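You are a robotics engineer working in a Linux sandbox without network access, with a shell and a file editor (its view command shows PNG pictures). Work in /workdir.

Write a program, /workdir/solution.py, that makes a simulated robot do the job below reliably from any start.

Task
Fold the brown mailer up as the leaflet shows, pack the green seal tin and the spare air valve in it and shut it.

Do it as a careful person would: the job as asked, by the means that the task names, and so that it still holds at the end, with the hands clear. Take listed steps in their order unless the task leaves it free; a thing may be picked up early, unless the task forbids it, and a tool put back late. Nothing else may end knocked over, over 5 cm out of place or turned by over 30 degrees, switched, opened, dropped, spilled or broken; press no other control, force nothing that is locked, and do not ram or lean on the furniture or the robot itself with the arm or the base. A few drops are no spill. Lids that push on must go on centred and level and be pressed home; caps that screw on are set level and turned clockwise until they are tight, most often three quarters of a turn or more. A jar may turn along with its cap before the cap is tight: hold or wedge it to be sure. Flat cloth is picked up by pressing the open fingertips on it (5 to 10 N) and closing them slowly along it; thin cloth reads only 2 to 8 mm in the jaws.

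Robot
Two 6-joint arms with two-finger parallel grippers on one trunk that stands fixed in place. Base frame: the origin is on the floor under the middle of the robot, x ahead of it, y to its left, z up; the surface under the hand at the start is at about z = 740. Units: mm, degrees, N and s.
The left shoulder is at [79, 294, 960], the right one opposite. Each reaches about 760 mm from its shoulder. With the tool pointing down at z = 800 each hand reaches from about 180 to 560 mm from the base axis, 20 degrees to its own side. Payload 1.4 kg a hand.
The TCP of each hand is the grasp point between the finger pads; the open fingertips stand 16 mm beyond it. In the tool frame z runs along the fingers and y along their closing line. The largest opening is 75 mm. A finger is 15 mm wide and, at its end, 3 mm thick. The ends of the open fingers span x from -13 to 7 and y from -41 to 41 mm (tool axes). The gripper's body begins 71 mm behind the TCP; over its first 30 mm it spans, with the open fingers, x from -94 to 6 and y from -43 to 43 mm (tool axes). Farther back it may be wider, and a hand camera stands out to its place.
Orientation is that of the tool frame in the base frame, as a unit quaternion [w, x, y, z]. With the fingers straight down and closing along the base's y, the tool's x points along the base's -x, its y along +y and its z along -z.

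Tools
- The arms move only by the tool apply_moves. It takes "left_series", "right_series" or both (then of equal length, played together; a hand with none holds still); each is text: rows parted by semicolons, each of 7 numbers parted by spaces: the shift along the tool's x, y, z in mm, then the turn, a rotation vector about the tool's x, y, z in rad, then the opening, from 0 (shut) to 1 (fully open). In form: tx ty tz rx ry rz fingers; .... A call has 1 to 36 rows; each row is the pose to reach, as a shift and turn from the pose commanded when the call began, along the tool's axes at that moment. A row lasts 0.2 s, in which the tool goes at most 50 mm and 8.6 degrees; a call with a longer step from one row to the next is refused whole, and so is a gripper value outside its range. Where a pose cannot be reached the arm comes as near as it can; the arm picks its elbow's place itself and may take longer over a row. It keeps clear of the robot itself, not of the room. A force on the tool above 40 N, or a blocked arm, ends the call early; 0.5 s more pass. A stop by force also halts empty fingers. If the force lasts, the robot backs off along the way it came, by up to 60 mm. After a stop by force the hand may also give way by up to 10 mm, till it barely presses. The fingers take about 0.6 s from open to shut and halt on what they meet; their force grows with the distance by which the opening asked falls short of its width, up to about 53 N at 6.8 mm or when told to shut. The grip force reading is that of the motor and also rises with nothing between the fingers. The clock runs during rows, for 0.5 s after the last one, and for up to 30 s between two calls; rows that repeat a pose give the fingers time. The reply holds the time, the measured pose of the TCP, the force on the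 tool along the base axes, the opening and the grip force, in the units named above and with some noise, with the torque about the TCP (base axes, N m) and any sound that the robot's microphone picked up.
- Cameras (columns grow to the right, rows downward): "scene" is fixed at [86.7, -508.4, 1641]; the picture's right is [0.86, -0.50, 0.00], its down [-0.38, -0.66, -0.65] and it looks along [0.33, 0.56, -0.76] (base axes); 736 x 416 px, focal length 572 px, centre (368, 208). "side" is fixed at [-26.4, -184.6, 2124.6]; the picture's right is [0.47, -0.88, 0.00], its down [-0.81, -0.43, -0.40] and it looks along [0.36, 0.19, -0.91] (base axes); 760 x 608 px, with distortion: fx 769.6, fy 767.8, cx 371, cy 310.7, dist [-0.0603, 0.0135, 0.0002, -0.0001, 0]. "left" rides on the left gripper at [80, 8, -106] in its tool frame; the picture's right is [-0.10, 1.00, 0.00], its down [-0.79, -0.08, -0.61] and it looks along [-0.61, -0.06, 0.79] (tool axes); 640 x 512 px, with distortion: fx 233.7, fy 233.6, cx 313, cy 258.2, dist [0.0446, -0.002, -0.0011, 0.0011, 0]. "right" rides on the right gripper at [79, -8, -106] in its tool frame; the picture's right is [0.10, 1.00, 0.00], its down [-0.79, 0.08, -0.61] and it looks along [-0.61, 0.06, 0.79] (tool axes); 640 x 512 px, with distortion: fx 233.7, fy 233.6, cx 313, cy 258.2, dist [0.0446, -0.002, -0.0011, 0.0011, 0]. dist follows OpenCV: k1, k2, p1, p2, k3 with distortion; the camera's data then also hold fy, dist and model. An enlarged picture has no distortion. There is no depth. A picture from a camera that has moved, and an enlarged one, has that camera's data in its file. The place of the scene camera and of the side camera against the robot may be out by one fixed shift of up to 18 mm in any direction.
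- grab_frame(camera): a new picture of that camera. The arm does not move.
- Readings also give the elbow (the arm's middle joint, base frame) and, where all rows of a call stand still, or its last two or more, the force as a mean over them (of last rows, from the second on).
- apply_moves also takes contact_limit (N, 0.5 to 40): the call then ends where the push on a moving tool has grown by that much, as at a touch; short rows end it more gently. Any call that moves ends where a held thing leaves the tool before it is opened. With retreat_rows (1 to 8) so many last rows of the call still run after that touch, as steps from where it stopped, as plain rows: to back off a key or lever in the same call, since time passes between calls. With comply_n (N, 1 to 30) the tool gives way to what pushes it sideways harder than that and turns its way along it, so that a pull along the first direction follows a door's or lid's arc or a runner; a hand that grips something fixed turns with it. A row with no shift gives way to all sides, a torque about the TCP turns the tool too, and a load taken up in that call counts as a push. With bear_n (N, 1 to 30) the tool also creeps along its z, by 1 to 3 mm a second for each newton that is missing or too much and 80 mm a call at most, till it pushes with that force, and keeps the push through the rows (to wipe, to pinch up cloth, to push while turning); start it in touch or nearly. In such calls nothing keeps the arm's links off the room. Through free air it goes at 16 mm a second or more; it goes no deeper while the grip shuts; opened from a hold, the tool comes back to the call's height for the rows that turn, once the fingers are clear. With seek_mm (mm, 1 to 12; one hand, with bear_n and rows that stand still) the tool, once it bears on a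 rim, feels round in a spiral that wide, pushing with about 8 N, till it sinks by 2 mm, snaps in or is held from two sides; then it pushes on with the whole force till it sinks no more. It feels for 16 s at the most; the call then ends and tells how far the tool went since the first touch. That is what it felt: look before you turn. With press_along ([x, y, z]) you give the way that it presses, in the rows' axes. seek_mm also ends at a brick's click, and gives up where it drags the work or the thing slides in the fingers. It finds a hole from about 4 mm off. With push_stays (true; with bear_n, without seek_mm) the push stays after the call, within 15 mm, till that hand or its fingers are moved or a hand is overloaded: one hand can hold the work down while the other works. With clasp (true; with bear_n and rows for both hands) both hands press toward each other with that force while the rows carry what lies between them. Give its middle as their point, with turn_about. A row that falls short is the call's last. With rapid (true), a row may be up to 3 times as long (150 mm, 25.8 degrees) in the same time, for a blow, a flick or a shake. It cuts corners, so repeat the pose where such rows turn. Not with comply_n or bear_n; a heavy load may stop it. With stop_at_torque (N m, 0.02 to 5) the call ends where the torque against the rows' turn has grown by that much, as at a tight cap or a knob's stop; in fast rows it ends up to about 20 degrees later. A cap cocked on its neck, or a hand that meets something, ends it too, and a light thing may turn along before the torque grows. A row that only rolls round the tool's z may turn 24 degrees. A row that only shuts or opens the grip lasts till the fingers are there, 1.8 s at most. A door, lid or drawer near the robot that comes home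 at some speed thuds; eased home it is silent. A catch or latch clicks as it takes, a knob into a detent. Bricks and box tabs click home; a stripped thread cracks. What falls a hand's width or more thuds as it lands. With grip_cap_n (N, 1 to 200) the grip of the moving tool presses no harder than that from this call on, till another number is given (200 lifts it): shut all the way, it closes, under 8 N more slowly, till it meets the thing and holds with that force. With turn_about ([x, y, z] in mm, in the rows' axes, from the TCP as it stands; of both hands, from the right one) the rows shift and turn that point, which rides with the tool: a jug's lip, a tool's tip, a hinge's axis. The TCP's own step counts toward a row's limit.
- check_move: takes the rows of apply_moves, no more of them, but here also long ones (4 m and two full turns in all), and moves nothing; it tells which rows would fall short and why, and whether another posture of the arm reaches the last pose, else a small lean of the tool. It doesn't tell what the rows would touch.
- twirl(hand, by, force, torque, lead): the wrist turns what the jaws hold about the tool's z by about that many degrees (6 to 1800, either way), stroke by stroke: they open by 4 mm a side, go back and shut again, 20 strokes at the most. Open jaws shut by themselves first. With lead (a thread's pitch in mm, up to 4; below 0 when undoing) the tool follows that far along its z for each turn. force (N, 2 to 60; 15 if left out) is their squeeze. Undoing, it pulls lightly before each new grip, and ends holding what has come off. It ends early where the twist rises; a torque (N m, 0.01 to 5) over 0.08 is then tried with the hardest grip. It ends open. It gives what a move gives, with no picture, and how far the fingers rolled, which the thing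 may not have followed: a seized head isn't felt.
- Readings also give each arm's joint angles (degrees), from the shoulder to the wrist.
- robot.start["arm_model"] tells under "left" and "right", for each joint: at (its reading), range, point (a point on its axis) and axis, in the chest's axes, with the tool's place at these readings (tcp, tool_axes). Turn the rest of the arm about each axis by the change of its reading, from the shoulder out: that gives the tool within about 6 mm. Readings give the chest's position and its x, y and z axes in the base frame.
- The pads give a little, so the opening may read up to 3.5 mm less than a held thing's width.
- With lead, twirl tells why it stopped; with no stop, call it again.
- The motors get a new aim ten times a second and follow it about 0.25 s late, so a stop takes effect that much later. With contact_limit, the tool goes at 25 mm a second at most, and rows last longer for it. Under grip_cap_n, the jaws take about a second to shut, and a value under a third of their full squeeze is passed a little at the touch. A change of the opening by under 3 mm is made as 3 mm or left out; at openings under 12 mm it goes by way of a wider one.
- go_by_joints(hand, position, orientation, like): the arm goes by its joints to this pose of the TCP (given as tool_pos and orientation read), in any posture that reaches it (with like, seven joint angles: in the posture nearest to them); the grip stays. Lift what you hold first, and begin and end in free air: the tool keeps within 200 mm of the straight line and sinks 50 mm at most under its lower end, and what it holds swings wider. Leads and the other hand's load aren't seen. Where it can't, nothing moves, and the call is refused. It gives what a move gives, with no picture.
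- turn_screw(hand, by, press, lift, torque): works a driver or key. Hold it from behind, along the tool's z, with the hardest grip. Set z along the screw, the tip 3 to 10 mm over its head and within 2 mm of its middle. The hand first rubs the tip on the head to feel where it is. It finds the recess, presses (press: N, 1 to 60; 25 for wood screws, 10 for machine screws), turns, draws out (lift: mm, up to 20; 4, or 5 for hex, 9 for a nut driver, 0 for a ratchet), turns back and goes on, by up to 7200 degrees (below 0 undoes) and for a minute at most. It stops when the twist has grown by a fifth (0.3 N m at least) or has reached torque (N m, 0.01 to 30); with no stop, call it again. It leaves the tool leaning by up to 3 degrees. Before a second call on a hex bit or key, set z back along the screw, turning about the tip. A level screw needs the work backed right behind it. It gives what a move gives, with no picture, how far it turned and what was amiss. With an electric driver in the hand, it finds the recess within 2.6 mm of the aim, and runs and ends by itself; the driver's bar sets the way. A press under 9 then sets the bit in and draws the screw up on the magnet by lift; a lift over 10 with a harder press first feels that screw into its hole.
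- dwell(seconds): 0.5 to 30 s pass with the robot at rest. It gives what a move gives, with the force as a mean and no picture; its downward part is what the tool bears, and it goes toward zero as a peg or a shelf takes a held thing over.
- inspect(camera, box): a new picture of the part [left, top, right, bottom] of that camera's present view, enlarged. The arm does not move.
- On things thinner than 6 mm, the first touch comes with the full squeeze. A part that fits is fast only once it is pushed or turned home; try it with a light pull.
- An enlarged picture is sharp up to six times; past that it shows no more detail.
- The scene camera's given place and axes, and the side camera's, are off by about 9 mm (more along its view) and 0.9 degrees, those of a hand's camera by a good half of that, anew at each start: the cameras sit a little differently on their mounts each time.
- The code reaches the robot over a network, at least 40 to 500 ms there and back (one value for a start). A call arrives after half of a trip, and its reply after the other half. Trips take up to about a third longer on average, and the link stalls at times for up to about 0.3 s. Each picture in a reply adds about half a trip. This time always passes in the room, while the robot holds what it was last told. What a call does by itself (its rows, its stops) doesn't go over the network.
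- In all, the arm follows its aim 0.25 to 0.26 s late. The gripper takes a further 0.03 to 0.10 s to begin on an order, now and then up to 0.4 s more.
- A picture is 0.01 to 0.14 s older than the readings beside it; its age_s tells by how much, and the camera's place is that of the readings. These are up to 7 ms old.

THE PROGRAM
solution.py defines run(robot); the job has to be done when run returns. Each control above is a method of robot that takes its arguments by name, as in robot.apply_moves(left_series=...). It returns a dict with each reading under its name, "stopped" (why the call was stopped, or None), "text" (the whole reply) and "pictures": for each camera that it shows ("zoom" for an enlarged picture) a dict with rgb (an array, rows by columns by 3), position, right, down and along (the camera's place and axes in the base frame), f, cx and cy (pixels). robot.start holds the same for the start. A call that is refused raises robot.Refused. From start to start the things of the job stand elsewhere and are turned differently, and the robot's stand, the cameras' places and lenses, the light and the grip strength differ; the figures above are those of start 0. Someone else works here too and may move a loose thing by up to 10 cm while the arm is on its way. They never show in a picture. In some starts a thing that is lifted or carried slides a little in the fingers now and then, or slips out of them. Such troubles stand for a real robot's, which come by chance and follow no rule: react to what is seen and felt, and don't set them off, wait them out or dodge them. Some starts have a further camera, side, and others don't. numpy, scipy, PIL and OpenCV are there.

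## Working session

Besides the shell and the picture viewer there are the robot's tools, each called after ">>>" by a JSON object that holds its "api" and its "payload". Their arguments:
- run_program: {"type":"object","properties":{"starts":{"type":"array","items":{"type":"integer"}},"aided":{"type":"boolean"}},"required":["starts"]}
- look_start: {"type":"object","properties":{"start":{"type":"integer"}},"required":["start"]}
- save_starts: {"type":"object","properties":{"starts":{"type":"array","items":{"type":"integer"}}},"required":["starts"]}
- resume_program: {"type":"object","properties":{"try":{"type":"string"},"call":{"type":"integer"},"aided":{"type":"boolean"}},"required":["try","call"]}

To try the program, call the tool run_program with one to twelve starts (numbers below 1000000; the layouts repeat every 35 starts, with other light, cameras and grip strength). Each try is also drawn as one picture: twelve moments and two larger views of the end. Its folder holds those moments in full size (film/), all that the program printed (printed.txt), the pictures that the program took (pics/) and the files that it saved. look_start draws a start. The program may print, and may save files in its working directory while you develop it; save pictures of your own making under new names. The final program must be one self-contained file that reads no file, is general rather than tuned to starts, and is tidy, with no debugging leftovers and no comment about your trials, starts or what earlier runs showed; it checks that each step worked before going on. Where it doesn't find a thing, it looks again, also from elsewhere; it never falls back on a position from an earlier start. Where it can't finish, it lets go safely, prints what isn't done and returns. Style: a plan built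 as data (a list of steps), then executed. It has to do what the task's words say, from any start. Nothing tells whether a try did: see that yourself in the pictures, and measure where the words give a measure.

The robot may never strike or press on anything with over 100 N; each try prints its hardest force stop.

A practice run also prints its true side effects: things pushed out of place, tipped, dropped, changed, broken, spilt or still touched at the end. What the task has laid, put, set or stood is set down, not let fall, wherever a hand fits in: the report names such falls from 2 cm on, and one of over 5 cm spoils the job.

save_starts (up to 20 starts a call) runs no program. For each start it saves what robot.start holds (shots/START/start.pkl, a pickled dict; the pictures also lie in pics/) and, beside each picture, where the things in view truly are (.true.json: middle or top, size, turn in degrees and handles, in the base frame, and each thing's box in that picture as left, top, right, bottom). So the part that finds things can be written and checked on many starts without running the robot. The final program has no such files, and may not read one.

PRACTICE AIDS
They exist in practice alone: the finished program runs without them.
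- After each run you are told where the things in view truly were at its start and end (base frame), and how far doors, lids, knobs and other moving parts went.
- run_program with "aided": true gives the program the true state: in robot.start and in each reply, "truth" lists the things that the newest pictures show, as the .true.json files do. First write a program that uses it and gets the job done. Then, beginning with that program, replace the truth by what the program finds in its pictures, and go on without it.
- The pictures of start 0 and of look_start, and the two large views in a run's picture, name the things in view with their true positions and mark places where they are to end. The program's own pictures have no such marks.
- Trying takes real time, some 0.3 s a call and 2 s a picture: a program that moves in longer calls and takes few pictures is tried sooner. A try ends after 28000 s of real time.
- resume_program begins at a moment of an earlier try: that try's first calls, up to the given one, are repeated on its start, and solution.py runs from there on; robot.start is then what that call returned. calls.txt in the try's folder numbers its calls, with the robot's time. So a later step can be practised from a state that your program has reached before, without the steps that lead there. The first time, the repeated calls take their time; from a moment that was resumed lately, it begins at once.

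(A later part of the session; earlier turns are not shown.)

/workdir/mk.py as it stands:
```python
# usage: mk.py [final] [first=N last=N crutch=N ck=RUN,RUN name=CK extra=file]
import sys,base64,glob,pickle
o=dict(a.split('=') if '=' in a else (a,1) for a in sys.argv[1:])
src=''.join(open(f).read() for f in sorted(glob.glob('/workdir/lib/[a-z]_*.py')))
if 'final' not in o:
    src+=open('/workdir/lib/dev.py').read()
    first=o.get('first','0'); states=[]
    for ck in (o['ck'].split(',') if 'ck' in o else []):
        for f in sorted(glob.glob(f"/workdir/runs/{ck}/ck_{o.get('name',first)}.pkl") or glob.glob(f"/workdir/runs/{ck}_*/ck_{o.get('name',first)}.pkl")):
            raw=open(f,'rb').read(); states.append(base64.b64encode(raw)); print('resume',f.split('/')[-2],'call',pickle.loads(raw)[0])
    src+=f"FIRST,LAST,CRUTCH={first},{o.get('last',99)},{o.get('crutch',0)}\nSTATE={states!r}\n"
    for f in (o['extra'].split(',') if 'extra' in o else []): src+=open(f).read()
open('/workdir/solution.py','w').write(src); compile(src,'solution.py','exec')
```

```bash
cd /workdir && cat lib/h_job.py | sed -n 420,780p
```

```text
        self.move({hand: at(hand, track[0], 30) for hand, track in tracks.items()}, step=35, swing=True)
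        self.move({hand: at(hand, track[0], 14) for hand, track in tracks.items()}, step=10)
        self.body.settle(*tracks, within=1.5)
        depth = dict.fromkeys(tracks, 4)
        for _ in range(4):
            self.move({hand: at(hand, track[0], depth[hand], -8 * UP) for hand, track in tracks.items()}, step=7)
            light = [hand for hand in tracks if self.body.force(hand)[2] < 11]
            if not light:
                break
            depth.update({hand: depth[hand] - 2 for hand in light})
        self.move({hand: [at(hand, b, depth[hand], 6 * unit(b - a) - 8 * UP) for a, b in zip(track, track[1:])]
                   + [at(hand, track[-1], 4, -4 * UP)] for hand, track in tracks.items()}, step=7)
        self.move({hand: at(hand, track[-1], 35) for hand, track in tracks.items()}, step=15)

    def turn_blank(self):
        """Slides and turns the blank till it lies before the robot with its lid to the right."""
        m, goal, share = self.mailer, Mailer(self.stations["blank"]), 0.55
        self.find_blank()
        for _ in range(20):
            rest = wrap(goal.place[2] - m.place[2])
            shift = (self.pivot() if abs(rest) > 25 else goal.point(BLANK_MIDDLE)) - m.point(BLANK_MIDDLE)
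            if np.linalg.norm(shift) < 20 and abs(rest) < 6:
                return
            if shift[1] < -60:
                shift[0] = min(shift[0], 0)
            distance, yaw = np.linalg.norm(shift), m.place[2]
            angle = np.clip(rest / share, -66, 66) if distance < 60 else 0
            self.stroke_blank(shift * min(1.2, 130 / distance), angle)
            self.find_blank()
            if abs(angle) > 15:
                share = np.clip(wrap(m.place[2] - yaw) / angle, 0.25, 0.9)
        raise Failed("the blank does not follow the fingers")

    def raise_back(self):
        """Pins the back wall and turns the rest of the blank up about its crease."""
        m, body = self.mailer, self.body
        m.tipped = True
        self.watch(*HANDS)
        self.locate("back")
        self.move({LEFT: lifter(m, -119, 60 + 165 * sin(m.angles["back"])), RIGHT: back_pin(m, 50)}, step=40, swing=True)
        self.move({RIGHT: [back_pin(m, 14), back_pin(m, 3, 4)]}, step=6)
        self.move({RIGHT: back_pin(m, 3, 19)}, step=3)
        for force in (12, 12, 14, 10, 14, 12, 12):
            self.locate("back", doubt=2)
            if m.angles["back"] < 3.5:
                self.pry_front_edge(force)
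            elif self.scoop_front_edge():
                break
        else:
            raise Failed("the blank's front edge does not come up")

        def sweep(angle, force=3):
            return lifter_on_arc(m, angle, np.interp(angle, (90, 135), (85, 66)),
                                 np.interp(angle, (60, 90, 135), (52, 35, 12)), along=force, lean=15)

        self.move({LEFT: [lifter_on_arc(m, 45, 105, 55, along=2, lean=15), lifter_on_arc(m, 65, 88, 52, along=2, lean=15)]}, step=12)
        self.move({LEFT: [sweep(angle) for angle in np.linspace(90, 133, 4)]}, step=15)
        body.wait(3)
        self.move({LEFT: [sweep(angle, 0) for angle in np.linspace(130, 70, 4)] + [lifter(m, -100, 120, 20)]}, step=20)
        pin = back_pin(m, 3)
        self.move({RIGHT: [pin, pin.moved(3 * UP - 12 * pin.R[:, 2], 12), pin.moved(8 * UP - 30 * pin.R[:, 2], 20)]}, step=6)
        self.move({LEFT: lifter(m, -180, 150, 10), RIGHT: back_pin(m, 130, y=150, lean=25)}, step=25)
        m.angles["back"] = 78
        self.watch(*HANDS)
        self.locate("back")
        require(m.angles["back"] > 55, "the base does not stay up")

    def pry_front_edge(self, force):
        """Lifts the front edge by the friction of a pad that pushes against it, so that it stays off the table."""
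        m = self.mailer

        def flat(y, height, inward=0, press=0):
            return lifter(m, y, height, 8, inward, press, gap=70)

        def lifted(angle, push, radius=164.3):
            return lifter_on_arc(m, angle, radius, 8 + 0.8 * angle, push, floor=self.floor, gap=70)

        self.move({LEFT: flat(-124, 25)}, step=15)
        self.move({LEFT: [flat(-124, 10), flat(-124, -2, press=2)]}, step=6)
        self.floor = m.local(self.body.pose(LEFT).tip)[2]
        self.move({LEFT: [flat(-113, self.floor - 2, 3, 4), flat(-113, self.floor - 3, force, 7), lifted(2, force)]}, step=3)
        self.move({LEFT: [lifted(angle, force) for angle in (8, 15, 22, 29, 36)]}, step=6)
        self.move({LEFT: [lifted(26, 6), lifted(16, 3), lifted(12, 0, 182)]}, step=10)

    def scoop_front_edge(self):
        """Slips a slanting fingertip under the raised edge and lifts it; tells whether the blank came along."""
        m, floor = self.mailer, self.floor + 5

        def lifted(angle, radius, pitch, radial=0, along=0):
            return lifter_on_arc(m, angle, radius, pitch, radial, along, pitch - 55 if pitch > 55 else 0, floor)

        self.move({LEFT: lifter(m, -140, 30, 30)}, step=15, hold=2)
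        self.move({LEFT: [lifter(m, -130, floor + 8, 45), lifter(m, -122, floor, 45, 0, 1)]}, step=8)
        self.move({LEFT: [lifter(m, -104, floor, 45, 3, 1), lifted(8, 154, 55, 3), lifted(20, 150, 65, 2, 1), lifted(34, 138, 65, 1, 2)]}, step=6)
        m.angles["back"] = 34
        self.locate("back", doubt=2)
        if m.angles["back"] < 24:
            self.move({LEFT: lifted(25, 190, 45)}, step=15)
        return m.angles["back"] >= 24

    def raise_front(self):
        """Takes the front wall, brings the base down under it and creases it."""
        m, hand = self.mailer, RIGHT
        self.watch(*HANDS)
        self.locate("back")

        def grip(angle, tipped=0, **more):
            return front_grip(m, hand, angle, tipped=tipped, **more)

        tipped = m.angles["back"]
        self.move({hand: grip(tipped, tipped, gap=50, up=100)}, step=25, swing=True)
        self.move({hand: grip(tipped, tipped, gap=50)}, step=20)
        self.body.settle(hand)
        self.move({hand: grip(tipped, tipped, gap=0)}, hold=3, grip_cap_n=FULL_GRIP)
        require(1 < self.body.gap(hand) < 5, "the front wall is not in the jaws")
        self.move({hand: [grip(90 - 4 * part, tipped * part) for part in np.linspace(1, 0, 7)[1:]]}, step=15)
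        m.tipped = False
        self.move({hand: [grip(angle, press=4) for angle in (100, 112, 124, 136, 147)]}, step=10)
        self.body.wait(8)
        self.move({hand: [grip(angle, press=2) for angle in (130, 115, 100)] + [grip(HELD_FRONT, press=6)]}, step=15)
        m.angles.update(front=HELD_FRONT, back=62)
        self.locate("back")
        self.attach(hand)
        self.carry(LEFT, 30)

    def fold_ears(self, hand):
        m = self.mailer
        self.present(hand)

        def front(angle, radius=37, height=36, force=0):
            return ear_pusher(m, hand, -1, angle, np.interp(angle, (0, 90), (12, 0)), 0, radius, height, force)

        def back_from_behind(angle):
            forward = np.interp(angle, (0, 60), (10, 25))
            return ear_pusher(m, hand, 1, angle, forward, -95, 22 + 6 * sin(angle), 22 + 10 * sin(angle), 3.5)

        def back(angle, radius=31, force=0):
            return ear_pusher(m, hand, 1, angle, np.interp(angle, (20, 90), (38, 21)), 9, radius, 28, force)

        self.move({hand: front(-25, height=90)}, step=35, swing=True)
        self.move({hand: [front(-25)] + [front(angle, force=2) for angle in range(0, 141, 20)] + [front(168, force=4)]}, step=12)
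        self.body.wait(5)
        self.move({hand: [front(130), front(100), front(65), front(55, 70, 70)]}, step=20)
        m.angles[hand + " front ear"] = 95
        self.follow()
        self.move({hand: [leaning(m, hand, (x, y, 22), 48, 10, -90) for x, y in ((185, 20), (170, 92), (112, 92))]}, step=20)
        self.move({hand: [back_from_behind(angle) for angle in range(0, 91, 18)]}, step=12)
        self.follow()
        self.move({hand: [leaning(m, hand, (165, 15, 40), 48, 30, -95), leaning(m, hand, (150, 48, 30), 48, 38, 5)]
                   + [back(angle, force=2.5) for angle in range(22, 163, 20)] + [back(180, force=4.5)]}, step=12)
        self.body.wait(7)
        self.move({hand: [back(135, 26), back(100, 24), leaning(m, hand, (150, 20, 70), 48, 21, 10)]}, step=20)
        m.angles.update({hand + " back ear": 92, "back": 62})
        self.watch(hand)
        self.locate("back")

    def pinch_ears(self, hand, y, height, back=90):
        """Shuts the jaws on what stands of the ears at this spot."""
        m = self.mailer
        self.move({hand: ear_grip(m, hand, y - 10, 90, 44, back=back)}, step=30, swing=True)
        self.move({hand: ear_grip(m, hand, y, height, 44, back=back)}, step=12, grip_cap_n=FULL_GRIP)
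        self.move({hand: ear_grip(m, hand, y, height, 16, back=back)}, hold=1)
        self.body.settle(hand)
        self.move({hand: ear_grip(m, hand, y, height, back=back)}, hold=3)
        require(1 < self.body.gap(hand) < 5, "the ear is not in the jaws")

    def square_walls(self, hand):
        """One hand draws the back wall upright by its ear; the other pinches both its ears, which holds both walls upright."""
        m, other = self.mailer, OTHER[hand]
        self.present(hand)
        back = m.angles["back"]
        self.pinch_ears(hand, 20, 38, back)
        self.move({hand: [ear_grip(m, hand, 20, 38, back=angle, press=2) for angle in np.linspace(back, 88, 4)[1:]]}, step=5)
        m.angles["back"] = 87
        self.release_front()
        self.attach(hand)
        self.watch(other)
        for _ in range(3):
            self.locate("back")
            short = 87 - m.angles["back"]
            if abs(short) < 1.3:
                break
            self.move({hand: self.body.aimed(hand).turned(m.point(BACK_CREASE), about(m.axes[:, 0], short), push=(0, 0, -2))}, step=5)
            self.attach(hand)
        self.pinch_ears(other, 9, 26)
        self.move({other: self.body.pose(other).moved(push=(0, 0, -3))}, step=5)
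        self.release_side(hand)
        self.attach(other)
        self.watch(hand)
        self.locate("back")
        require(m.angles["back"] > 84, "the back wall is not upright")

    def raise_side(self, hand):
        """Lifts the box to get a fingertip under the side flap, and pushes the flap upright."""
        m, other = self.mailer, OTHER[hand]
        held = self.body.aimed(other)
        self.move({hand: straddle(m, hand, 250, 70, 52), other: held.moved(42 * UP)}, step=30, swing=True)
        self.move({hand: straddle(m, hand, 240, 12, 52)}, step=15)
        self.body.settle(hand)
        self.move({hand: straddle(m, hand, 200, 12, 52)}, step=10)
        self.move({hand: side_raiser(m, hand, 11, 52, 0, 1), other: held.moved(10 * UP)}, step=7)
        self.move({hand: side_raiser(m, hand, 15, 52, 0, 1), other: held}, step=3)
        self.move({hand: [side_raiser(m, hand, *row) for row in SIDE_RAISING]}, step=10)

    def roll_side(self, hand):
        """Rolls the inner wall over the ears and down."""
        m = self.mailer
        self.move({hand: [side_roller(m, hand, *row) for row in SIDE_ROLLING]}, step=7)
        m.angles.update({hand + " outer": 89, hand + " top": 90, hand + " inner": 12, hand + " front ear": 89, hand + " back ear": 89})
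        self.locate()
        for row in SIDE_SETTING:
            self.move({hand: side_roller(m, hand, *row)}, step=4)

    def click_side(self, hand):
        """Squeezes the inner wall against the outer one, and strokes it down in a slackening grip till its tab clicks."""
        m, body, clicks = self.mailer, self.body, self.body.clicks

        def grip(height, gap=0, press=0):
            return side_grip(m, hand, height, gap, press, 30, -12)

        for _ in range(7):
            self.move({hand: grip(31, 20)}, step=5, hold=1, grip_cap_n=FULL_GRIP)
            self.move({hand: grip(35)}, step=2, hold=3)
            for squeeze, height in ((16, 28), (10, 24), (7, 20), (4, 17)):
                if body.clicks == clicks and 6 < body.gap(hand) < 12:
                    self.move({hand: grip(height, press=7)}, step=1.5, hold=3, grip_cap_n=squeeze)
            if body.clicks > clicks:
                self.move({hand: body.pose(hand).moved(gap=30)}, hold=3, grip_cap_n=FULL_GRIP)
                m.angles.update({hand + " outer": 90, hand + " top": 85, hand + " inner": 95, "front": 89, "back": 90})
                return self.locked.append(hand)
        raise Failed("the side wall's tab has not clicked")

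    def lock_side(self, hand):
        self.present(hand)
        self.raise_side(hand)
        self.roll_side(hand)

    def finish_side(self, hand):
        other = OTHER[hand]
        self.click_side(hand)
        if len(self.locked) == 1:
            held = self.holder
            self.hold_side(hand, near=True)
            held, self.holder = self.holder, held
            self.release_side(other)
            self.holder = held
            self.watch(other)
            self.locate()
        else:
            self.move({hand: self.body.aimed(hand).moved(self.mailer.axes @ (0, -42, 75))}, step=20)
            self.carry("wings")
            self.release_side(other)

    def hold_lid(self, hand):
        """Pinches lid and flap together at their crease, and leans on the box through them."""
        m = self.mailer
        self.bring("wings", "lid")
        self.move({hand: lid_grip(m, hand, 0, 50, 100, 45, 36)}, step=30, swing=True)
        self.move({hand: lid_grip(m, hand, 0, -8, 55, 35, 36)}, step=15)
        self.body.settle(hand)
        self.move({hand: lid_grip(m, hand, 0, -8, 55, 35, 0)}, hold=3, grip_cap_n=FULL_GRIP)
        require(1 < self.body.gap(hand) < 5, "the lid is not in the jaws")
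        self.move({hand: lid_grip(m, hand, 0, -8, 55, 35, press=7)}, step=5)
        self.attach(hand)

    def fold_wing(self, hand):
        m, other = self.mailer, OTHER[hand]
        self.hold_lid(other)
        self.move({hand: wing_pusher(m, hand, 0, 90, 28)}, step=30, swing=True)
        self.follow()
        self.move({hand: wing_pusher(m, hand, 0, behind=28)}, step=15)
        self.move({hand: [wing_pusher(m, hand, angle, force=3) for angle in range(0, 161, 20)]}, step=10)
        self.body.wait(5)
        self.move({hand: [wing_pusher(m, hand, angle) for angle in (130, 100, 70)] + [wing_pusher(m, hand, 50, 80)]}, step=15)
        self.follow()
        self.holder = None
        self.move({other: lid_grip(m, other, 0, -8, 55, 35)}, step=5)
        self.move({other: lid_grip(m, other, 0, -8, 55, 35, 30)}, hold=2)
        self.move({other: [lid_grip(m, other, 0, 50, 100, 45), lid_grip(m, other, 0, 40, 170, 45)]}, step=25)
        m.angles[hand + " wing"] = 90
        self.watch(*HANDS)
        self.locate(hand + " wing")
        require(m.angles[hand + " wing"] > 84, "the wing springs back too far")

    def fold_flap(self, hand):
        m = self.mailer
        self.bring("flap", "lid", "flap")

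        def grip(angle, gap=None, press=0, up=24, x=30):
            return lid_grip(m, hand, angle, up, x, 30, gap, press)

        start = max(m.angles["flap"], 0)
        self.move({hand: grip(start, 36, up=65, x=70)}, step=30, swing=True)
        self.move({hand: grip(start, 36)}, step=15)
        self.body.settle(hand)
        self.move({hand: grip(start, 0)}, hold=3, grip_cap_n=FULL_GRIP)
        require(1 < self.body.gap(hand) < 5, "the flap is not in the jaws")
        self.move({hand: [grip(angle, press=8) for angle in np.linspace(start, 80, 5)]}, step=10)
        self.body.wait(3)
        self.move({hand: [grip(65, press=4), grip(50, press=2)]}, step=10)
        self.move({hand: grip(50, 24)}, hold=2)
        self.move({hand: grip(50, up=80, x=62)}, step=20)
        m.angles["flap"] = 46
        self.watch(hand)
        self.locate("lid", "flap")
        require(m.angles["flap"] > 30, "the flap springs back too far")

    def tuck_flap(self, hand):
        """Wedges lid and flap in the jaws, and swings them down till the flap is behind the front wall."""
        m, body = self.mailer, self.body
        m.angles.update(lid=min(m.angles["lid"], 20), flap=min(m.angles["flap"], 60))
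        self.watch(*HANDS)
        self.locate("lid", "flap")
        lid, flap = m.angles["lid"], m.angles["flap"]
        self.move({hand: roof_grip(m, hand, lid, flap, 44, above=25)}, step=25, swing=True)
        self.move({hand: roof_grip(m, hand, lid, flap, 44, above=4)}, step=10)
        body.settle(hand)
        self.move({hand: [roof_grip(m, hand, max(lid, row[0]), *row[1:], press=4)
                          for row in ((2, 68, 46), (4, 88, 48), (8, 105, 44), (14, 120))]}, step=6)
        m.angles.update(lid=24, flap=115)
        for _ in range(4):
            self.move({hand: body.aimed(hand).moved(gap=body.gap(hand) - 4, push=(0, 0, -4))}, hold=2)
            self.locate("lid", "flap")
            if m.angles["flap"] > 111:
                break
            self.move({hand: roof_grip(m, hand, m.angles["lid"], 122, press=5)}, step=4)
        else:
            raise Failed("the flap does not bend far enough to pass the front wall")
        pose, hinge, lid, gap = body.pose(hand), m.point(LID_CREASE), m.angles["lid"], body.gap(hand)
        self.move({hand: [pose.turned(hinge, about(m.axes[:, 0], angle - lid), push=(0, 0, -3))
                          for angle in np.linspace(lid, 66, 6)[1:]]}, step=6)
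        self.move({hand: [lid_pusher(m, hand, *row) for row in (
            (71, (66 - lid) / 2, gap, 3), (75, 5, gap + 2, 3), (82, 0, 44, 4), (90, 0, 48, 6))]}, step=5, hold=2)
        self.move({hand: body.aimed(hand).moved(60 * UP)}, step=15)
        m.angles.update(lid=84, flap=90)
        self.watch(hand)
        self.locate("lid", "flap")
        require(m.angles["lid"] > 70 and m.angles["flap"] > 80, "the flap is not behind the front wall")

    def press_lid(self, hand):
        m = self.mailer
        self.watch(*HANDS)
        self.locate("lid")

        def at(height, press=0):
            return m.tool(hand, (0, -25, height), (-0.4, 0.2, -1), (1, -1, 0), 0, (0, 0, -press))

        self.move({hand: at(125)}, step=25, swing=True)
        self.move({hand: [at(68, 2), at(64, 5)]}, step=6, hold=2)
        self.move({hand: at(130)}, step=15)
        m.angles.update(lid=90, flap=89)
        self.watch(hand)
        self.body.wait(3)
        self.locate("lid")
        require(m.angles["lid"] > LID_SHUT - 2, "the lid does not stay shut")
```

```bash
cd /workdir && cat lib/b_arm.py lib/f_poses.py
```

```text
# ---------------------------------------------------------------- the arms

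UPPER_ARM, FOREARM, WRIST_LINK, SHOULDER_OFFSET, ELBOW_BEND = 264.0, 252.2, 74.1, 20.0, 13.8
WRIST_IN_TOOL = vec(-44, 0, -166.2)
TIP = vec(-1, 0, 16)
JOINT_LOW, JOINT_HIGH = vec(-140, -80, 20, -86, -84, -115), vec(140, 116, 170, 86, 84, 115)
FRICTION_LAG = vec(0.0, 0.35, 0.35, 0.75, 0.65, 0.7)
STIFFNESS = vec(300, 200, 200, 17, 17, 12)
# Joint offsets (degrees), give of shoulder, elbow and wrist under weight, tool offset (mm).
CALIBRATION_SPREAD = vec(1, 1.5, 1.5, 2.5, 2.5, 3, 0.3, 0.6, 0.8, 1.5, 1.5, 1.5)


class Arm:
    """Kinematics of one arm, with what is known of its errors. Joint angles are in degrees."""

    def __init__(self, hand):
        self.hand = hand
        self.shoulder = vec(60, -300 * SIDE[hand], 960)
        self.calibration = np.zeros(len(CALIBRATION_SPREAD))
        self.mount = np.zeros(6)
        self.command = None
        self.adrift = False
        self.aim = None
        self.of = TIP
        self.push = np.zeros(3)
        self.opening = 1.0
        self.lead = np.zeros(6)
        self.trim = np.zeros(6)

    def solve(self, p, R):
        w = p + R @ WRIST_IN_TOOL - self.shoulder
        yaw = heading(w)
        out, across, z = level(yaw), level(yaw + 90), R[:, 2]
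        lean = np.degrees(np.arctan2(z @ out, z[2])) % 360
        side = np.degrees(np.arcsin(np.clip(z @ across, -1, 1)))
        r, h = w @ out - SHOULDER_OFFSET - WRIST_LINK * sin(lean), w[2] - WRIST_LINK * cos(lean)
        bend = (r * r + h * h - UPPER_ARM ** 2 - FOREARM ** 2) / (2 * UPPER_ARM * FOREARM)
        elbow = np.degrees(np.arccos(np.clip(bend, -1, 1)))
        lift = np.degrees(np.arctan2(r, h) - np.arctan2(FOREARM * sin(elbow), UPPER_ARM + FOREARM * cos(elbow)))
        x = out * cos(lean) - UP * sin(lean)
        roll = np.degrees(np.arctan2(R[:, 0] @ np.cross(z, x), R[:, 0] @ x))
        return vec(yaw, lift, elbow + ELBOW_BEND, lean - lift - elbow - ELBOW_BEND, side, roll)

    def chain(self, q):
        """The places of shoulder, elbow, forearm's end and wrist, and the tool's axes."""
        out, across = level(q[0]), level(q[0] + 90)
        points, lean = [self.shoulder + SHOULDER_OFFSET * out], q[1] + q[2] + q[3]
        for length, angle in ((UPPER_ARM, q[1]), (FOREARM, q[1] + q[2] - ELBOW_BEND), (WRIST_LINK, lean)):
            points.append(points[-1] + length * (out * sin(angle) + UP * cos(angle)))
        z = (out * sin(lean) + UP * cos(lean)) * cos(q[4]) + across * sin(q[4])
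        x = out * cos(lean) - UP * sin(lean)
        x = x * cos(q[5]) + np.cross(z, x) * sin(q[5])
        return np.array(points), np.c_[x, np.cross(z, x), z]

    def forward(self, q):
        points, R = self.chain(q)
        return points[3] - R @ WRIST_IN_TOOL, R

    def error(self, q, calibration):
        points, R = self.chain(q)
        reach = (np.r_[points, [points[3] + 56 * R[:, 2]]] @ level(q[0])) / 100
        load = [sum(mass * (reach[at] - reach[joint]) for at, mass in ((1, 1.0), (2, 0.8), (4, 1.0)) if at > joint)
                for joint in range(3)]
        return calibration[:6] + np.r_[0, calibration[6:9] * (load - vec(10, 4, 0)), 0, 0]

    def true_pose(self, q, calibration=None):
        """Where the tool really is when the motors read q."""
        calibration = self.calibration if calibration is None else calibration
        p, R = self.forward(q + self.error(q, calibration))
        return p + R @ calibration[9:], R

    def motors(self, p, R):
        """The motor readings at which the tool really is at this pose."""
        q = self.solve(p - R @ self.calibration[9:], R)
        return q - self.error(q - self.calibration[:6], self.calibration)

    def strain(self, q, push, of):
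        """How far the soft joints must be sent beyond q for a point of the tool to push with this force."""
        if not push.any():
            return np.zeros(6)
        tips = np.array([p + R @ of for p, R in map(self.forward, [q, *(q + 0.1 * np.eye(6))])])
        torque = (tips[1:] - tips[0]) @ push / 1000 / np.radians(0.1)
        return np.degrees(torque / STIFFNESS)


class Pose:
    """A tool pose in the base frame, the fingers' opening in mm (None keeps it) and the fingertip's push in N."""

    def __init__(self, point, axes, gap=None, of=TIP, push=(0, 0, 0)):
        self.p, self.R, self.gap, self.of, self.push = point - axes @ of, axes, gap, of, vec(*push)

    def at(self, of):
        return self.p + self.R @ of

    @property
    def tip(self):
        return self.at(self.of)

    def moved(self, shift=(0, 0, 0), gap=None, push=(0, 0, 0)):
        return Pose(self.tip + shift, self.R, self.gap if gap is None else gap, self.of, push)

    def turned(self, centre, rotation, gap=None, push=(0, 0, 0)):
        return Pose(centre + rotation @ (self.tip - centre), rotation @ self.R, gap, self.of, push)


class Body:
    """Moves both arms through true poses and keeps their readings."""

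    def __init__(self, robot):
        self.robot = robot
        self.arms = {hand: Arm(hand) for hand in HANDS}
        self.reply = robot.start
        self.clicks = 0
        for hand, arm in self.arms.items():
            arm.opening = self.gap(hand) / 75
            self.resync(hand)

    def reading(self, hand):
        w, x, y, z = self.reply[hand + "_orientation"]
        return vec(*self.reply[hand + "_tool_pos"]), Rotation.from_quat([x, y, z, w]).as_matrix()

    def joints(self, hand):
        return self.arms[hand].solve(*self.reading(hand))

    def pose(self, hand):
        arm = self.arms[hand]
        p, R = arm.true_pose(self.joints(hand))
        return Pose(p + R @ arm.of, R, of=arm.of)

    def aimed(self, hand):
        arm = self.arms[hand]
        p, R = arm.true_pose(arm.aim)
        return Pose(p + R @ arm.of, R, of=arm.of, push=arm.push)

    def lag(self, hand):
        """How far the fingertip stands from where it was sent."""
        return self.pose(hand).tip - self.aimed(hand).tip

    def gap(self, hand):
        return self.reply[hand + "_finger_gap"]

    def force(self, hand):
        return vec(*self.reply[hand + "_wrist_force"])

    def resync(self, hand):
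        arm = self.arms[hand]
        arm.command, arm.aim = self.reading(hand), self.joints(hand)
        arm.lead, arm.push = np.zeros(6), np.zeros(3)

    def jump(self, hand, pose):
        """Goes to a pose in free air by the joints, which also fixes the commanded pose."""
        arm = self.arms[hand]
        q = arm.motors(pose.p, pose.R)
        p, R = arm.forward(q)
        x, y, z, w = Rotation.from_matrix(R).as_quat()
        self.take(self.robot.go_by_joints(hand=hand, position=[float(v) for v in p],
                                          orientation=[float(v) for v in (w, x, y, z)]))
        arm.command, arm.aim, arm.lead, arm.push, arm.adrift = (p, R), q, np.zeros(6), np.zeros(3), False

    def rows(self, paths, step, swing):
        """Cuts the paths into rows of joint angles and openings, played together."""
        now = {hand: (self.aimed(hand), self.arms[hand].opening) for hand in paths}
        rows = {hand: [] for hand in paths}
        for i in range(max(map(len, paths.values()))):
            legs, count = {}, 1
            for hand, path in paths.items():
                (a, opening), b, arm = now[hand], path[min(i, len(path) - 1)], self.arms[hand]
                qa, qb = arm.motors(a.p, a.R), arm.motors(b.p, b.R)
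                turned = rotvec(a.R.T @ b.R)
                way, angle = np.linalg.norm(b.tip - a.at(b.of)), np.degrees(np.linalg.norm(turned))
                if swing:
                    stations = [arm.forward(qa + f * (qb - qa)) for f in np.linspace(0, 1, 7)]
                    way = 6 * max(np.linalg.norm(v[0] - u[0]) for u, v in zip(stations, stations[1:]))
                    angle = 6 * np.degrees(max(np.linalg.norm(rotvec(u[1].T @ v[1])) for u, v in zip(stations, stations[1:])))
                change = np.linalg.norm(b.push - a.push)
                count = max(count, int(np.ceil(max(way / step, angle / 6.5, change / (4 + step / 4)))))
                now[hand] = b, opening if b.gap is None else b.gap / 75
                legs[hand] = a, b, qa, qb, turned, opening
            for hand, (a, b, qa, qb, turned, opening) in legs.items():
                for f in np.arange(1, count + 1) / count:
                    at = Pose(a.at(b.of) + f * (b.tip - a.at(b.of)), a.R @ turn(f * turned), of=b.of)
                    p, R = at.p, at.R
                    if swing:
                        p, R = self.arms[hand].true_pose(qa + f * (qb - qa))
                        p = p + UP * max(0, (at.tip - p - R @ b.of)[2])
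                    q = self.arms[hand].motors(p, R)
                    rows[hand].append((q, opening + f * (now[hand][1] - opening), a.push + f * (b.push - a.push), b.of))
        return rows

    def move(self, paths, step=25, swing=False, hold=0, **options):
        """Leads the fingertips along straight lines or, with swing, by the joints but no lower than those lines."""
        paths = {hand: path if isinstance(path, list) else [path] for hand, path in paths.items()}
        for hand in paths:
            if swing and self.arms[hand].adrift:
                self.jump(hand, self.pose(hand))
        rows = {hand: row + row[-1:] * hold for hand, row in self.rows(paths, step, swing).items()}
        sent = {}
        for hand, row in rows.items():
            arm, sent[hand] = self.arms[hand], []
            before, lead = arm.aim, arm.lead
            for q, opening, push, arm.of in row:
                lead = np.clip(lead + 3 * (q - before), -FRICTION_LAG, FRICTION_LAG)
                sent[hand].append((arm.forward(q + lead + arm.trim + arm.strain(q, push, arm.of)), opening, q, lead, push))
                before = q
        self.play(sent, options)

    def play(self, sent, options):
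        while any(sent.values()):
            count = min(36, *map(len, sent.values()))
            for hand, row in sent.items():
                R0 = self.arms[hand].command[1]
                count = min([count] + [i for i in range(1, count) if np.trace(R0.T @ row[i][0][1]) < -0.6])
            series = {}
            for hand, row in sent.items():
                p0, R0 = self.arms[hand].command
                lines, last = [], (p0, R0)
                for (p, R), opening, *_ in row[:count]:
                    shift, turned = p - last[0], rotvec(last[1].T @ R)
                    part = min(1, 49 / (np.linalg.norm(shift) + 1e-9), 0.148 / (np.linalg.norm(turned) + 1e-9))
                    last = last[0] + part * shift, last[1] @ turn(part * turned)
                    numbers = *(R0.T @ (last[0] - p0)), *rotvec(R0.T @ last[1]), np.clip(opening, 0, 1)
                    lines.append(" ".join(f"{v:.5f}" for v in numbers))
                series[hand + "_series"] = "; ".join(lines)
                arm = self.arms[hand]
                arm.command, (_, arm.opening, arm.aim, arm.lead, arm.push) = last, row[count - 1]
            self.take(self.robot.apply_moves(**series, **options))
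            for hand in sent:
                self.arms[hand].adrift |= hand + " hand out of reach" in self.reply["text"]
            stopped = self.reply["stopped"]
            if stopped:
                for hand in sent:
                    self.resync(hand)
                    self.arms[hand].adrift |= "force" in stopped
                require("held thing" in stopped, stopped)
                count = max(1, min(count, int(stopped.split("row ")[1].split()[0])))
            sent = {hand: row[count:] for hand, row in sent.items()}

    def take(self, reply):
        self.reply = reply
        self.clicks += any("heard" in line and "click" in line for line in reply["text"].splitlines())

    def wait(self, seconds):
        self.take(self.robot.dwell(seconds=seconds))

    def settle(self, *hands, within=1.0):
        """Trims the commands till the free fingertips stand where they were sent."""
        for _ in range(4):
            off = [hand for hand in hands if np.linalg.norm(self.lag(hand)) > within]
            if not off:
                return
            for hand in off:
                arm = self.arms[hand]
                arm.trim = np.clip(arm.trim + 0.9 * (arm.aim - self.joints(hand)), -3, 3)
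            self.move({hand: self.aimed(hand) for hand in off})


# ---------------------------------------------------------------- poses of the hands
# Those that take a hand are written for the right one and mirrored for the left.

X_AXIS = vec(1, 0, 0)
PACKING_LEAN = 30


def pointing(point, camera, lean, gap=None, push=(0, 0, 0)):
    """Fingers down, leaning toward the camera, which stands at this heading from them."""
    side = level(camera)
    return Pose(point, frame(-side * sin(lean) - UP * cos(lean), side), gap, push=push)


def lookout(hand, m):
    """Open fingers that point at the mailer from the hand's own side."""
    s, (x, y) = SIDE[hand], np.clip(m.place[:2], (410, -240), (460, 60))
    aside = 170 + 35 * max(0, s * cos(m.place[2]))
    return Pose(vec(x - 95, y - aside * s, TABLE + 150), frame((0.35, 0.55 * s, -0.75), (-0.5, -0.8 * s, 0)), 75)


def calibration_tour(hand, x, y):
    s = -SIDE[hand]
    for ahead, aside, height, yaw, inward, forward in (
            (0, 20, 110, 0, 0, 0), (0, 40, 50, -45, 0, 0), (-20, 40, 50, 0, 35, 0), (0, 20, 50, 90, 30, 0),
            (0, 40, 50, 60, 0, 0), (20, 40, 50, 0, -5, 35), (-60, 70, 50, 20, -15, -5), (-30, 90, 60, -10, 50, 10)):
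        axes = about(X_AXIS, -s * inward) @ about((0, 1, 0), -forward) @ about(UP, -s * yaw) @ np.diag([-1.0, 1, -1])
        yield Pose(vec(np.clip(x, 350, 410) + ahead, s * (aside + max(s * y, -20)), TABLE + height), axes, 75)


def back_pin(m, height, press=0, y=92, lean=52):
    """A shut fingertip that pins the back wall to the table."""
    return m.tool(RIGHT, (15, y, height), (-0.25, -sin(lean), -cos(lean)), X_AXIS, 0, (0, -press / 8, -press), vec(-1, 3, 16))


def lifter(m, y, height, pitch=-3, inward=0, press=0, lean=0, gap=0):
    """A fingertip at the blank's front edge: of shut jaws the inner one's back, of open jaws the outer one's pad."""
    along = (-sin(lean), sin(pitch) * cos(lean), -cos(pitch) * cos(lean))
    return m.tool(RIGHT, (25, y, height), along, X_AXIS, gap, (0, inward, -press), vec(-1, gap / 2 or -3, 16))


def lifter_on_arc(m, angle, radius=164.3, pitch=-3, radial=0, along=0, lean=0, floor=-2, gap=0):
    """The same fingertip on its way round the back crease."""
    return lifter(m, BACK_CREASE[1] - radius * cos(angle), floor + radius * sin(angle), pitch,
                  radial * cos(angle) + along * sin(angle), radial * sin(angle) - along * cos(angle), lean, gap)


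def front_grip(m, hand, angle, gap=None, press=0, up=33, tipped=0):
    """Jaws on the front wall, which stands at this angle to the table."""
    x, lean = 40, 24
    rise = vec(0, -cos(angle), sin(angle))
    foot = BACK_CREASE + vec(x, -103 * cos(tipped), 103 * sin(tipped))
    return m.tool(hand, foot + up * rise, -rise * cos(lean) - X_AXIS * sin(lean), X_AXIS, gap, (0, 0, -press))


def leaning(m, hand, point, outward, forward, camera, gap=0, push=(0, 0, 0)):
    along = (-np.tan(np.radians(outward)), np.tan(np.radians(forward)), -1)
    return m.tool(hand, point, along, level(camera), gap, push)


def ear_pusher(m, hand, end, angle, forward, camera, radius, height, force=0):
    """A shut fingertip behind the front (end -1) or back (end 1) ear, folded so far."""
    point = (90 + radius * cos(angle) + 8 * sin(angle), end * (51.5 - radius * sin(angle) + 8 * cos(angle)), height)
    return leaning(m, hand, point, 48, forward, camera, push=force * vec(-sin(angle), -end * cos(angle), 0))


def straddle(m, hand, x, height, outward=0, gap=0, push=(0, 0, 0), forward=30, y=-16):
    """Jaws across a side wall, placed by the inner fingertip."""
    pose = leaning(m, hand, (x, y, height), outward, forward, -90, gap, push)
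    across = pose.R[:, 1] * np.sign(pose.R[:, 1] @ m.axes[:, 0] * SIDE[hand])
    return pose.moved(across * gap / 2, push=pose.push)


def side_raiser(m, hand, angle, outward, gap, force=1.5):
    """The inner fingertip under the side flap, raised so far."""
    radius = np.interp(angle, (10, 50), (108, 92))
    x, height = 93.3 + radius * cos(angle) + 4 * sin(angle), 1.5 + radius * sin(angle) - 4 * cos(angle)
    return straddle(m, hand, x, height, outward, gap, force * vec(-sin(angle), 0, cos(angle)))


def side_roller(m, hand, angle, outward, gap, radius, force=3, press=0):
    """The inner fingertip on the inner wall, rolled so far over the outer one."""
    centre = vec(np.interp(angle, (0, 180), (93.3, 86.6)), np.interp(angle, (0, 90, 180), (63, 66, 63)))
    x, height = centre + radius * vec(-sin(angle), cos(angle)) + 2.5 * vec(cos(angle), sin(angle))
    return straddle(m, hand, x, height, outward, gap, -force * vec(cos(angle), 0, sin(angle)) - press * UP)


def side_grip(m, hand, height, gap=0, press=0, forward=32, y=-16):
    """Jaws centred on a standing side wall."""
    return straddle(m, hand, 90 - gap / 2, height, 0, gap, (0, 0, -press), forward, y)


def ear_grip(m, hand, y, height, gap=0, press=0, back=90):
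    """Jaws across the ears; they turn with the back wall, which stands at this angle."""
    pose = straddle(m, hand, 90 - gap / 2, height, 0, gap, forward=44, y=y)
    return pose.turned(m.point(BACK_CREASE), about(m.axes[:, 0], back - 90), gap, (0, 0, -press))


def packer(m, hand, x, y, height):
    """Jaws that carry a thing over or into the box."""
    return m.tool(hand, (x, y, height), (0, sin(PACKING_LEAN), -cos(PACKING_LEAN)), (0, -1, 0))


def over_box(m, hand, x, y, height, gap, press=0):
    """Nearly upright fingers over or in the open box; the camera looks down into it."""
    return m.tool(hand, (x, y, height), (-sin(12), sin(11), -1), X_AXIS, gap, (0, 0, -press))


def lid_grip(m, hand, flap, up, x, lean, gap=None, press=0):
    """Jaws on the tuck flap, folded so far, over the upright lid; below the crease they hold the lid too."""
    rise = vec(0, -sin(flap), cos(flap))
    return m.tool(hand, LID_CREASE + vec(x, 0, 99.5) + up * rise, -rise * cos(lean) - X_AXIS * sin(lean), X_AXIS, gap, (0, 0, -press))


def wing_pusher(m, hand, angle, radius=32, behind=7, up=62, force=0):
    """A shut fingertip behind a wing of the upright lid, folded so far."""
    point = LID_CREASE + vec(82 + radius * cos(angle) + behind * sin(angle), behind * cos(angle) - radius * sin(angle), up)
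    return m.tool(hand, point, (-sin(58), 0, -cos(58)), (0, -0.3, 1), 0, force * vec(-sin(angle), -cos(angle), 0))


def roof_grip(m, hand, lid, flap, gap=None, above=0, press=0):
    """Upright jaws over the flap's crease, the front fingertip on the flap and the other on the lid."""
    tip = LID_CREASE + 99.5 * vec(0, -sin(lid), cos(lid)) + 38 * vec(0, -sin(lid + flap), cos(lid + flap))
    tip = tip + (2 + above) * vec(0, cos(lid + flap), sin(lid + flap))
    if gap is None:
        gap = ((LID_CREASE - tip) @ vec(0, cos(lid), sin(lid)) + BOARD / 2) / cos(lid)
    return m.tool(hand, tip + vec(5, gap / 2, 0), (-sin(32), 0, -cos(32)), X_AXIS, gap, (0, 0, -press), vec(6, 0, 16))


def lid_pusher(m, hand, lid, tilt, gap, press):
    """The rear one of these fingertips on the lid, shut so far; the jaws tilt toward the front."""
    point = LID_CREASE + 76 * vec(0, -sin(lid), cos(lid)) + vec(5, 0, BOARD / 2)
    along = about(X_AXIS, tilt) @ (-sin(32), 0, -cos(32))
    return m.tool(hand, point, along, X_AXIS, gap, (0, 0, -press), vec(6, -SIDE[hand] * gap / 2, 16))
```

```bash
cd /workdir && python3 mk.py && cat lg.sh sm.py && cat lib/dev.py
```

```text
#!/bin/bash
# usage: lg.sh [n-last-runs] : compact logs
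for d in $(ls -d runs/* | tail -${1:-1}); do echo "## $d"; cut -c1-230 $d/log.txt | sed -E 's/ [LR][FB]E=(89|9[012])//g; s/  +/ /g; s/\[ /[/g; s/ [0-9.]+s *$//'; done
# usage: sm.py RUN : the troubles of each try
import sys,glob,re
for d in sorted(glob.glob(f'runs/{sys.argv[1]}*')):
    L=open(d+'/log.txt').read().split('\n'); out=[]; step=''
    for l in L:
        l=re.sub(r' +',' ',l).replace('[ ','[').strip()
        if ' == ' in l: step=l.split(' == ')[1].split()[0]+'@'+l.split()[0]; continue
        if any(k in l for k in ('STOP','PRINT','SHORT','LIMIT','FITFAIL','thud','crack')) or ('BAD' in l and len(sys.argv)>2):
            l=re.sub(r' [LR][FB]E=(89|9[012])| [LR]O=90| [LR]T=8\d(\(.\d+\))?| [LR]I=(9\d|10\d)| \(the readings.*| [0-9.]+s','',l)
            out.append(f'  [{step}] {l[:170]}')
    print(d.split('/')[1],f"bad {sum('BAD' in l for l in L)}"); print('\n'.join(out[:int(sys.argv[2]) if len(sys.argv)>2 else 8]))


# ---------------------------------------------------------------- development only
import pickle, base64, inspect, time, traceback
np.set_printoptions(precision=1, suppress=True, linewidth=200)
TN = {'front wall': 'front', 'back wall': 'back', 'tuck flap': 'flap', 'green seal tin': 'tin', 'spare air valve': 'valve'}
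def short(n):
    n = n.replace('brown mailer ', '')
    return TN.get(n, n.replace(' wall top', ' top').replace(' lid wing', ' wing').replace(' wall', ''))
def abbr(n): return ''.join(w[0] for w in n.split()).upper() if ' ' in n else n
class Spy:
    """wraps the robot: counts calls, keeps the truth, says when rows fall short"""
    def __init__(s, robot, calls=0):
        s.r = robot; s.start = robot.start; s.Refused = robot.Refused; s.truth = {}; s.when = {}; s.calls = calls; s.grabs = 0; s.clock = 0; s.keep(robot.start)
    def keep(s, r):
        for t in r.get('truth') or []: s.truth[short(t['name'])] = t; s.when[short(t['name'])] = s.calls
        s.clock = r.get('clock', s.clock)
        return r
    def __getattr__(s, name):
        def call(**kw):
            s.calls += 1; s.grabs += name == 'grab_frame'
            r = s.keep(getattr(s.r, name)(**kw))
            if r.get('stopped'): log('   STOP', caller(), r['stopped'][:110])
            if name == 'apply_moves' and 'short' in r['text']: log('   SHORT', caller(), [l for l in r['text'].split('\n') if 'short' in l][0][:160])
            for l in r.get('text', '').split('\n'):
                if 'heard' in l.lower(): log('   HEAR', caller(), l[:100])
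            return r
        return call
    def fresh(s, n): return s.when.get(n, -99) >= s.calls - 2
    def angles(s): return {n: t['now'] for n, t in s.truth.items() if n in PANELS and s.fresh(n)}
    def place(s, tipped):
        if tipped:
            t = s.truth['back']; yaw = heading(t['axis']); return vec(*(vec(*t['pivot']) - 51.5 * level(yaw + 90))[:2], yaw)
        t = s.truth['brown mailer']; return vec(*t['centre'][:2], t['yaw'])
SPY = None; LOG = []; RECORDS = []
def log(*a):
    LOG.append(f'{SPY.calls:4d} {SPY.clock:4.0f} ' + ' '.join(str(x) for x in a)); open('log.txt', 'w').write('\n'.join(LOG) + '\n')
def caller():
    f = inspect.currentframe().f_back
    while f:
        if isinstance(f.f_locals.get('self'), Job) and f.f_code.co_name not in ('locate', 'watch'): return f'{f.f_code.co_name}:{f.f_lineno}'
        f = f.f_back
_rows = Body.rows
def rows_checked(self, paths, step, swing):
    rows = _rows(self, paths, step, swing)
    for h, row in rows.items():
        Q = np.array([q for q, *_ in row]); sl = np.minimum(Q - JOINT_LOW, JOINT_HIGH - Q)
        if sl.min() < 0: log('   LIMIT', caller(), h, 'joint', sl.min(0).argmin() + 1, Q[sl.min(1).argmin()])
    return rows
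Body.rows = rows_checked
_look = Eyes.look
def look_noted(self, hand):
    v = _look(self, hand); v.call, v.hand = SPY.grabs, hand; return v
Eyes.look = look_noted
_fit = fit_mailer
def fit_mailer(views, guess, loose, *more):
    rec = dict(where=caller(), views=[(v.call, v.hand, v.place, v.q, v.doubt) for v in views], guess=flat(guess), loose=loose, more=more, holder=JOB.holder)
    import copy; rec = copy.deepcopy(rec); RECORDS.append(rec)
    if SPY.truth: rec.update(place=SPY.place(guess.tipped), angles=SPY.angles(), tilt=SPY.truth['brown mailer']['tilt'], z=SPY.truth['brown mailer']['centre'][2])
    pickle.dump(RECORDS, open('locates.pkl', 'wb'))
    m, mis = _fit(views, guess, loose, *more)
    if not SPY.truth:
        log(' loc', rec['where'], m.place.round().astype(int), ' '.join(f'{abbr(n)}={m.angles[n]:.0f}' for n in loose), f'mis {mis:.2f}', 'BAD' * (mis > 0.07)); return m, mis
    d = m.place - rec['place']; d[2] = wrap(d[2]); A = rec['angles']
    if 'gauge' not in JOB.__dict__ and mis < 0.04: JOB.gauge = d.copy()
    d = d - JOB.__dict__.get('gauge', 0)
    bad = np.linalg.norm(d[:2]) > 7 or abs(d[2]) > 3 or any(abs(m.angles[n] - A[n]) > 7 for n in loose if n in A) or mis > 0.07
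    log(' loc', rec['where'], rec['place'].round().astype(int), 'err', d.round().astype(int), ' '.join(f'{abbr(n)}={a:.0f}' + (f'({m.angles[n] - a:+.0f})' if n in loose else '') for n, a in A.items() if n in loose or n in ("front",) and a > 5 or abs(a - m.angles[n]) > 3 + 7 * (n[-3:] in ('top', 'ner'))),
        f'tilt {rec["tilt"]}' if rec['tilt'] > 2 and not guess.tipped else '', f'mis {mis:.2f}', 'BAD' if bad else '')
    return m, mis
_find = Job.find
def find_noted(self, name):
    r = _find(self, name)
    if name in SPY.truth: t = SPY.truth[name]; log(' find', name, t['centre'][:2], 'err', r[0] - t['centre'][:2], f"{wrap(2 * (r[1] - t['yaw'])) / 2:.0f}" if name == VALVE else '')
    else: log(' find', name, r[0], round(r[1]))
    return r
Job.find = find_noted
def flat(o):
    if isinstance(o, (Job, Body, Arm, Eyes, Mailer, Pose, Room)): return ('obj', type(o).__name__, {k: flat(v) for k, v in o.__dict__.items() if k not in ('robot', 'move') and not (k == 'arms' and isinstance(o, Room)) and not (k == 'body' and isinstance(o, Eyes))})
    if isinstance(o, dict): return {k: flat(v) for k, v in o.items() if k not in ('pictures', 'truth')}
    return o
def unflat(o):
    if isinstance(o, tuple) and len(o) == 3 and isinstance(o[0], str) and o[0] == 'obj':
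        c = globals()[o[1]]; x = c.__new__(c); x.__dict__.update({k: unflat(v) for k, v in o[2].items()}); return x
    if isinstance(o, dict): return {k: unflat(v) for k, v in o.items()}
    return o
def checkpoint(name):
    pickle.dump((SPY.calls, flat(JOB)), open(f'ck_{name}.pkl', 'wb'))
def begin(robot):
    global SPY, JOB
    if STATE:
        calls, state = min((pickle.loads(base64.b64decode(s)) for s in STATE), key=lambda s: sum(np.abs(vec(*s[1][2]['body'][2]['reply'][h + '_tool_pos']) - robot.start[h + '_tool_pos']).sum() for h in HANDS) + abs(s[1][2]['body'][2]['reply']['clock'] - robot.start['clock'])); SPY = Spy(robot, calls); JOB = unflat(state)
        for o, fresh in ((JOB, Job(SPY)),):
            for k, v in fresh.__dict__.items(): o.__dict__.setdefault(k, v)
            for h in HANDS:
                for k, v in fresh.body.arms[h].__dict__.items(): o.body.arms[h].__dict__.setdefault(k, v)
            for k, v in fresh.body.__dict__.items(): o.body.__dict__.setdefault(k, v)
        JOB.body.robot = SPY; JOB.eyes.body = JOB.body; JOB.move = JOB.body.move
        if JOB.room: JOB.room.arms = JOB.body.arms; JOB.stations = {n: JOB.room.station(n) for n in STATIONS}
    else:
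        SPY = Spy(robot); JOB = Job(SPY)
    return JOB
TRACE = set()
_move = Body.move
def move_traced(self, paths, *a, **k):
    _move(self, paths, *a, **k); c = caller()
    if c and c.split(':')[0] in TRACE and inspect.currentframe().f_back.f_code.co_name != 'settle':
        if TRACE_PIC: SPY.grab_frame(camera=TRACE_PIC)
        st(c, *TRACE_NAMES)
Body.move = move_traced; TRACE_PIC = None; TRACE_NAMES = ()
_print = print
def print(*a):
    _print(*a); log('PRINT', *a)
def run(robot):
    job = begin(robot)
    for number, step in list(enumerate(PLAN))[FIRST:LAST]:
        checkpoint(number); log(f'== {number} {step.name}')
        try: ok = carry_out(step, job, robot.Refused)
        except Exception: print(traceback.format_exc()[-700:]); return
        if not ok: print('NOT DONE', number, step.name); return
        if number == 0: log(' miss', job.eyes.miss, 'room', job.room.edge, job.room.corner, heading(job.room.leaflet_axes[:, 1]) - 90, [p.round().astype(int).tolist() for p in job.stations.values()], 'blank', job.mailer.place, SPY.place(False) if SPY.truth else '', job.seen, [SPY.truth.get('leaflet', {}).get(k) for k in ('centre', 'yaw')])
    checkpoint(min(LAST, len(PLAN))); print('DONE', f'{SPY.clock:.0f}s')
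def st(tag, *names, pic=None):
    b, m = JOB.body, JOB.mailer
    if pic: SPY.grab_frame(camera=pic)
    F = lambda h: (vec(*b.reply[h + '_wrist_force']) @ m.axes).round().astype(int)
    log(f'   {tag}:', *[f"{h[0]} {m.local(b.pose(h).tip).round().astype(int)} F{F(h)} g{b.gap(h):.0f}" for h in HANDS], *[f"{abbr(n)}={SPY.truth[n]['now']:.0f}" for n in names if n in SPY.truth],
        *([m.local(vec(*SPY.truth['brown mailer']['centre'])).round(), f"{wrap(SPY.truth['brown mailer']['yaw'] - m.place[2]):.0f} tilt {SPY.truth['brown mailer']['tilt']}"] if pic else []))
SIDEN = lambda h: (h + ' outer', h + ' top', h + ' inner', h + ' front ear', h + ' back ear', 'front', 'back')
```

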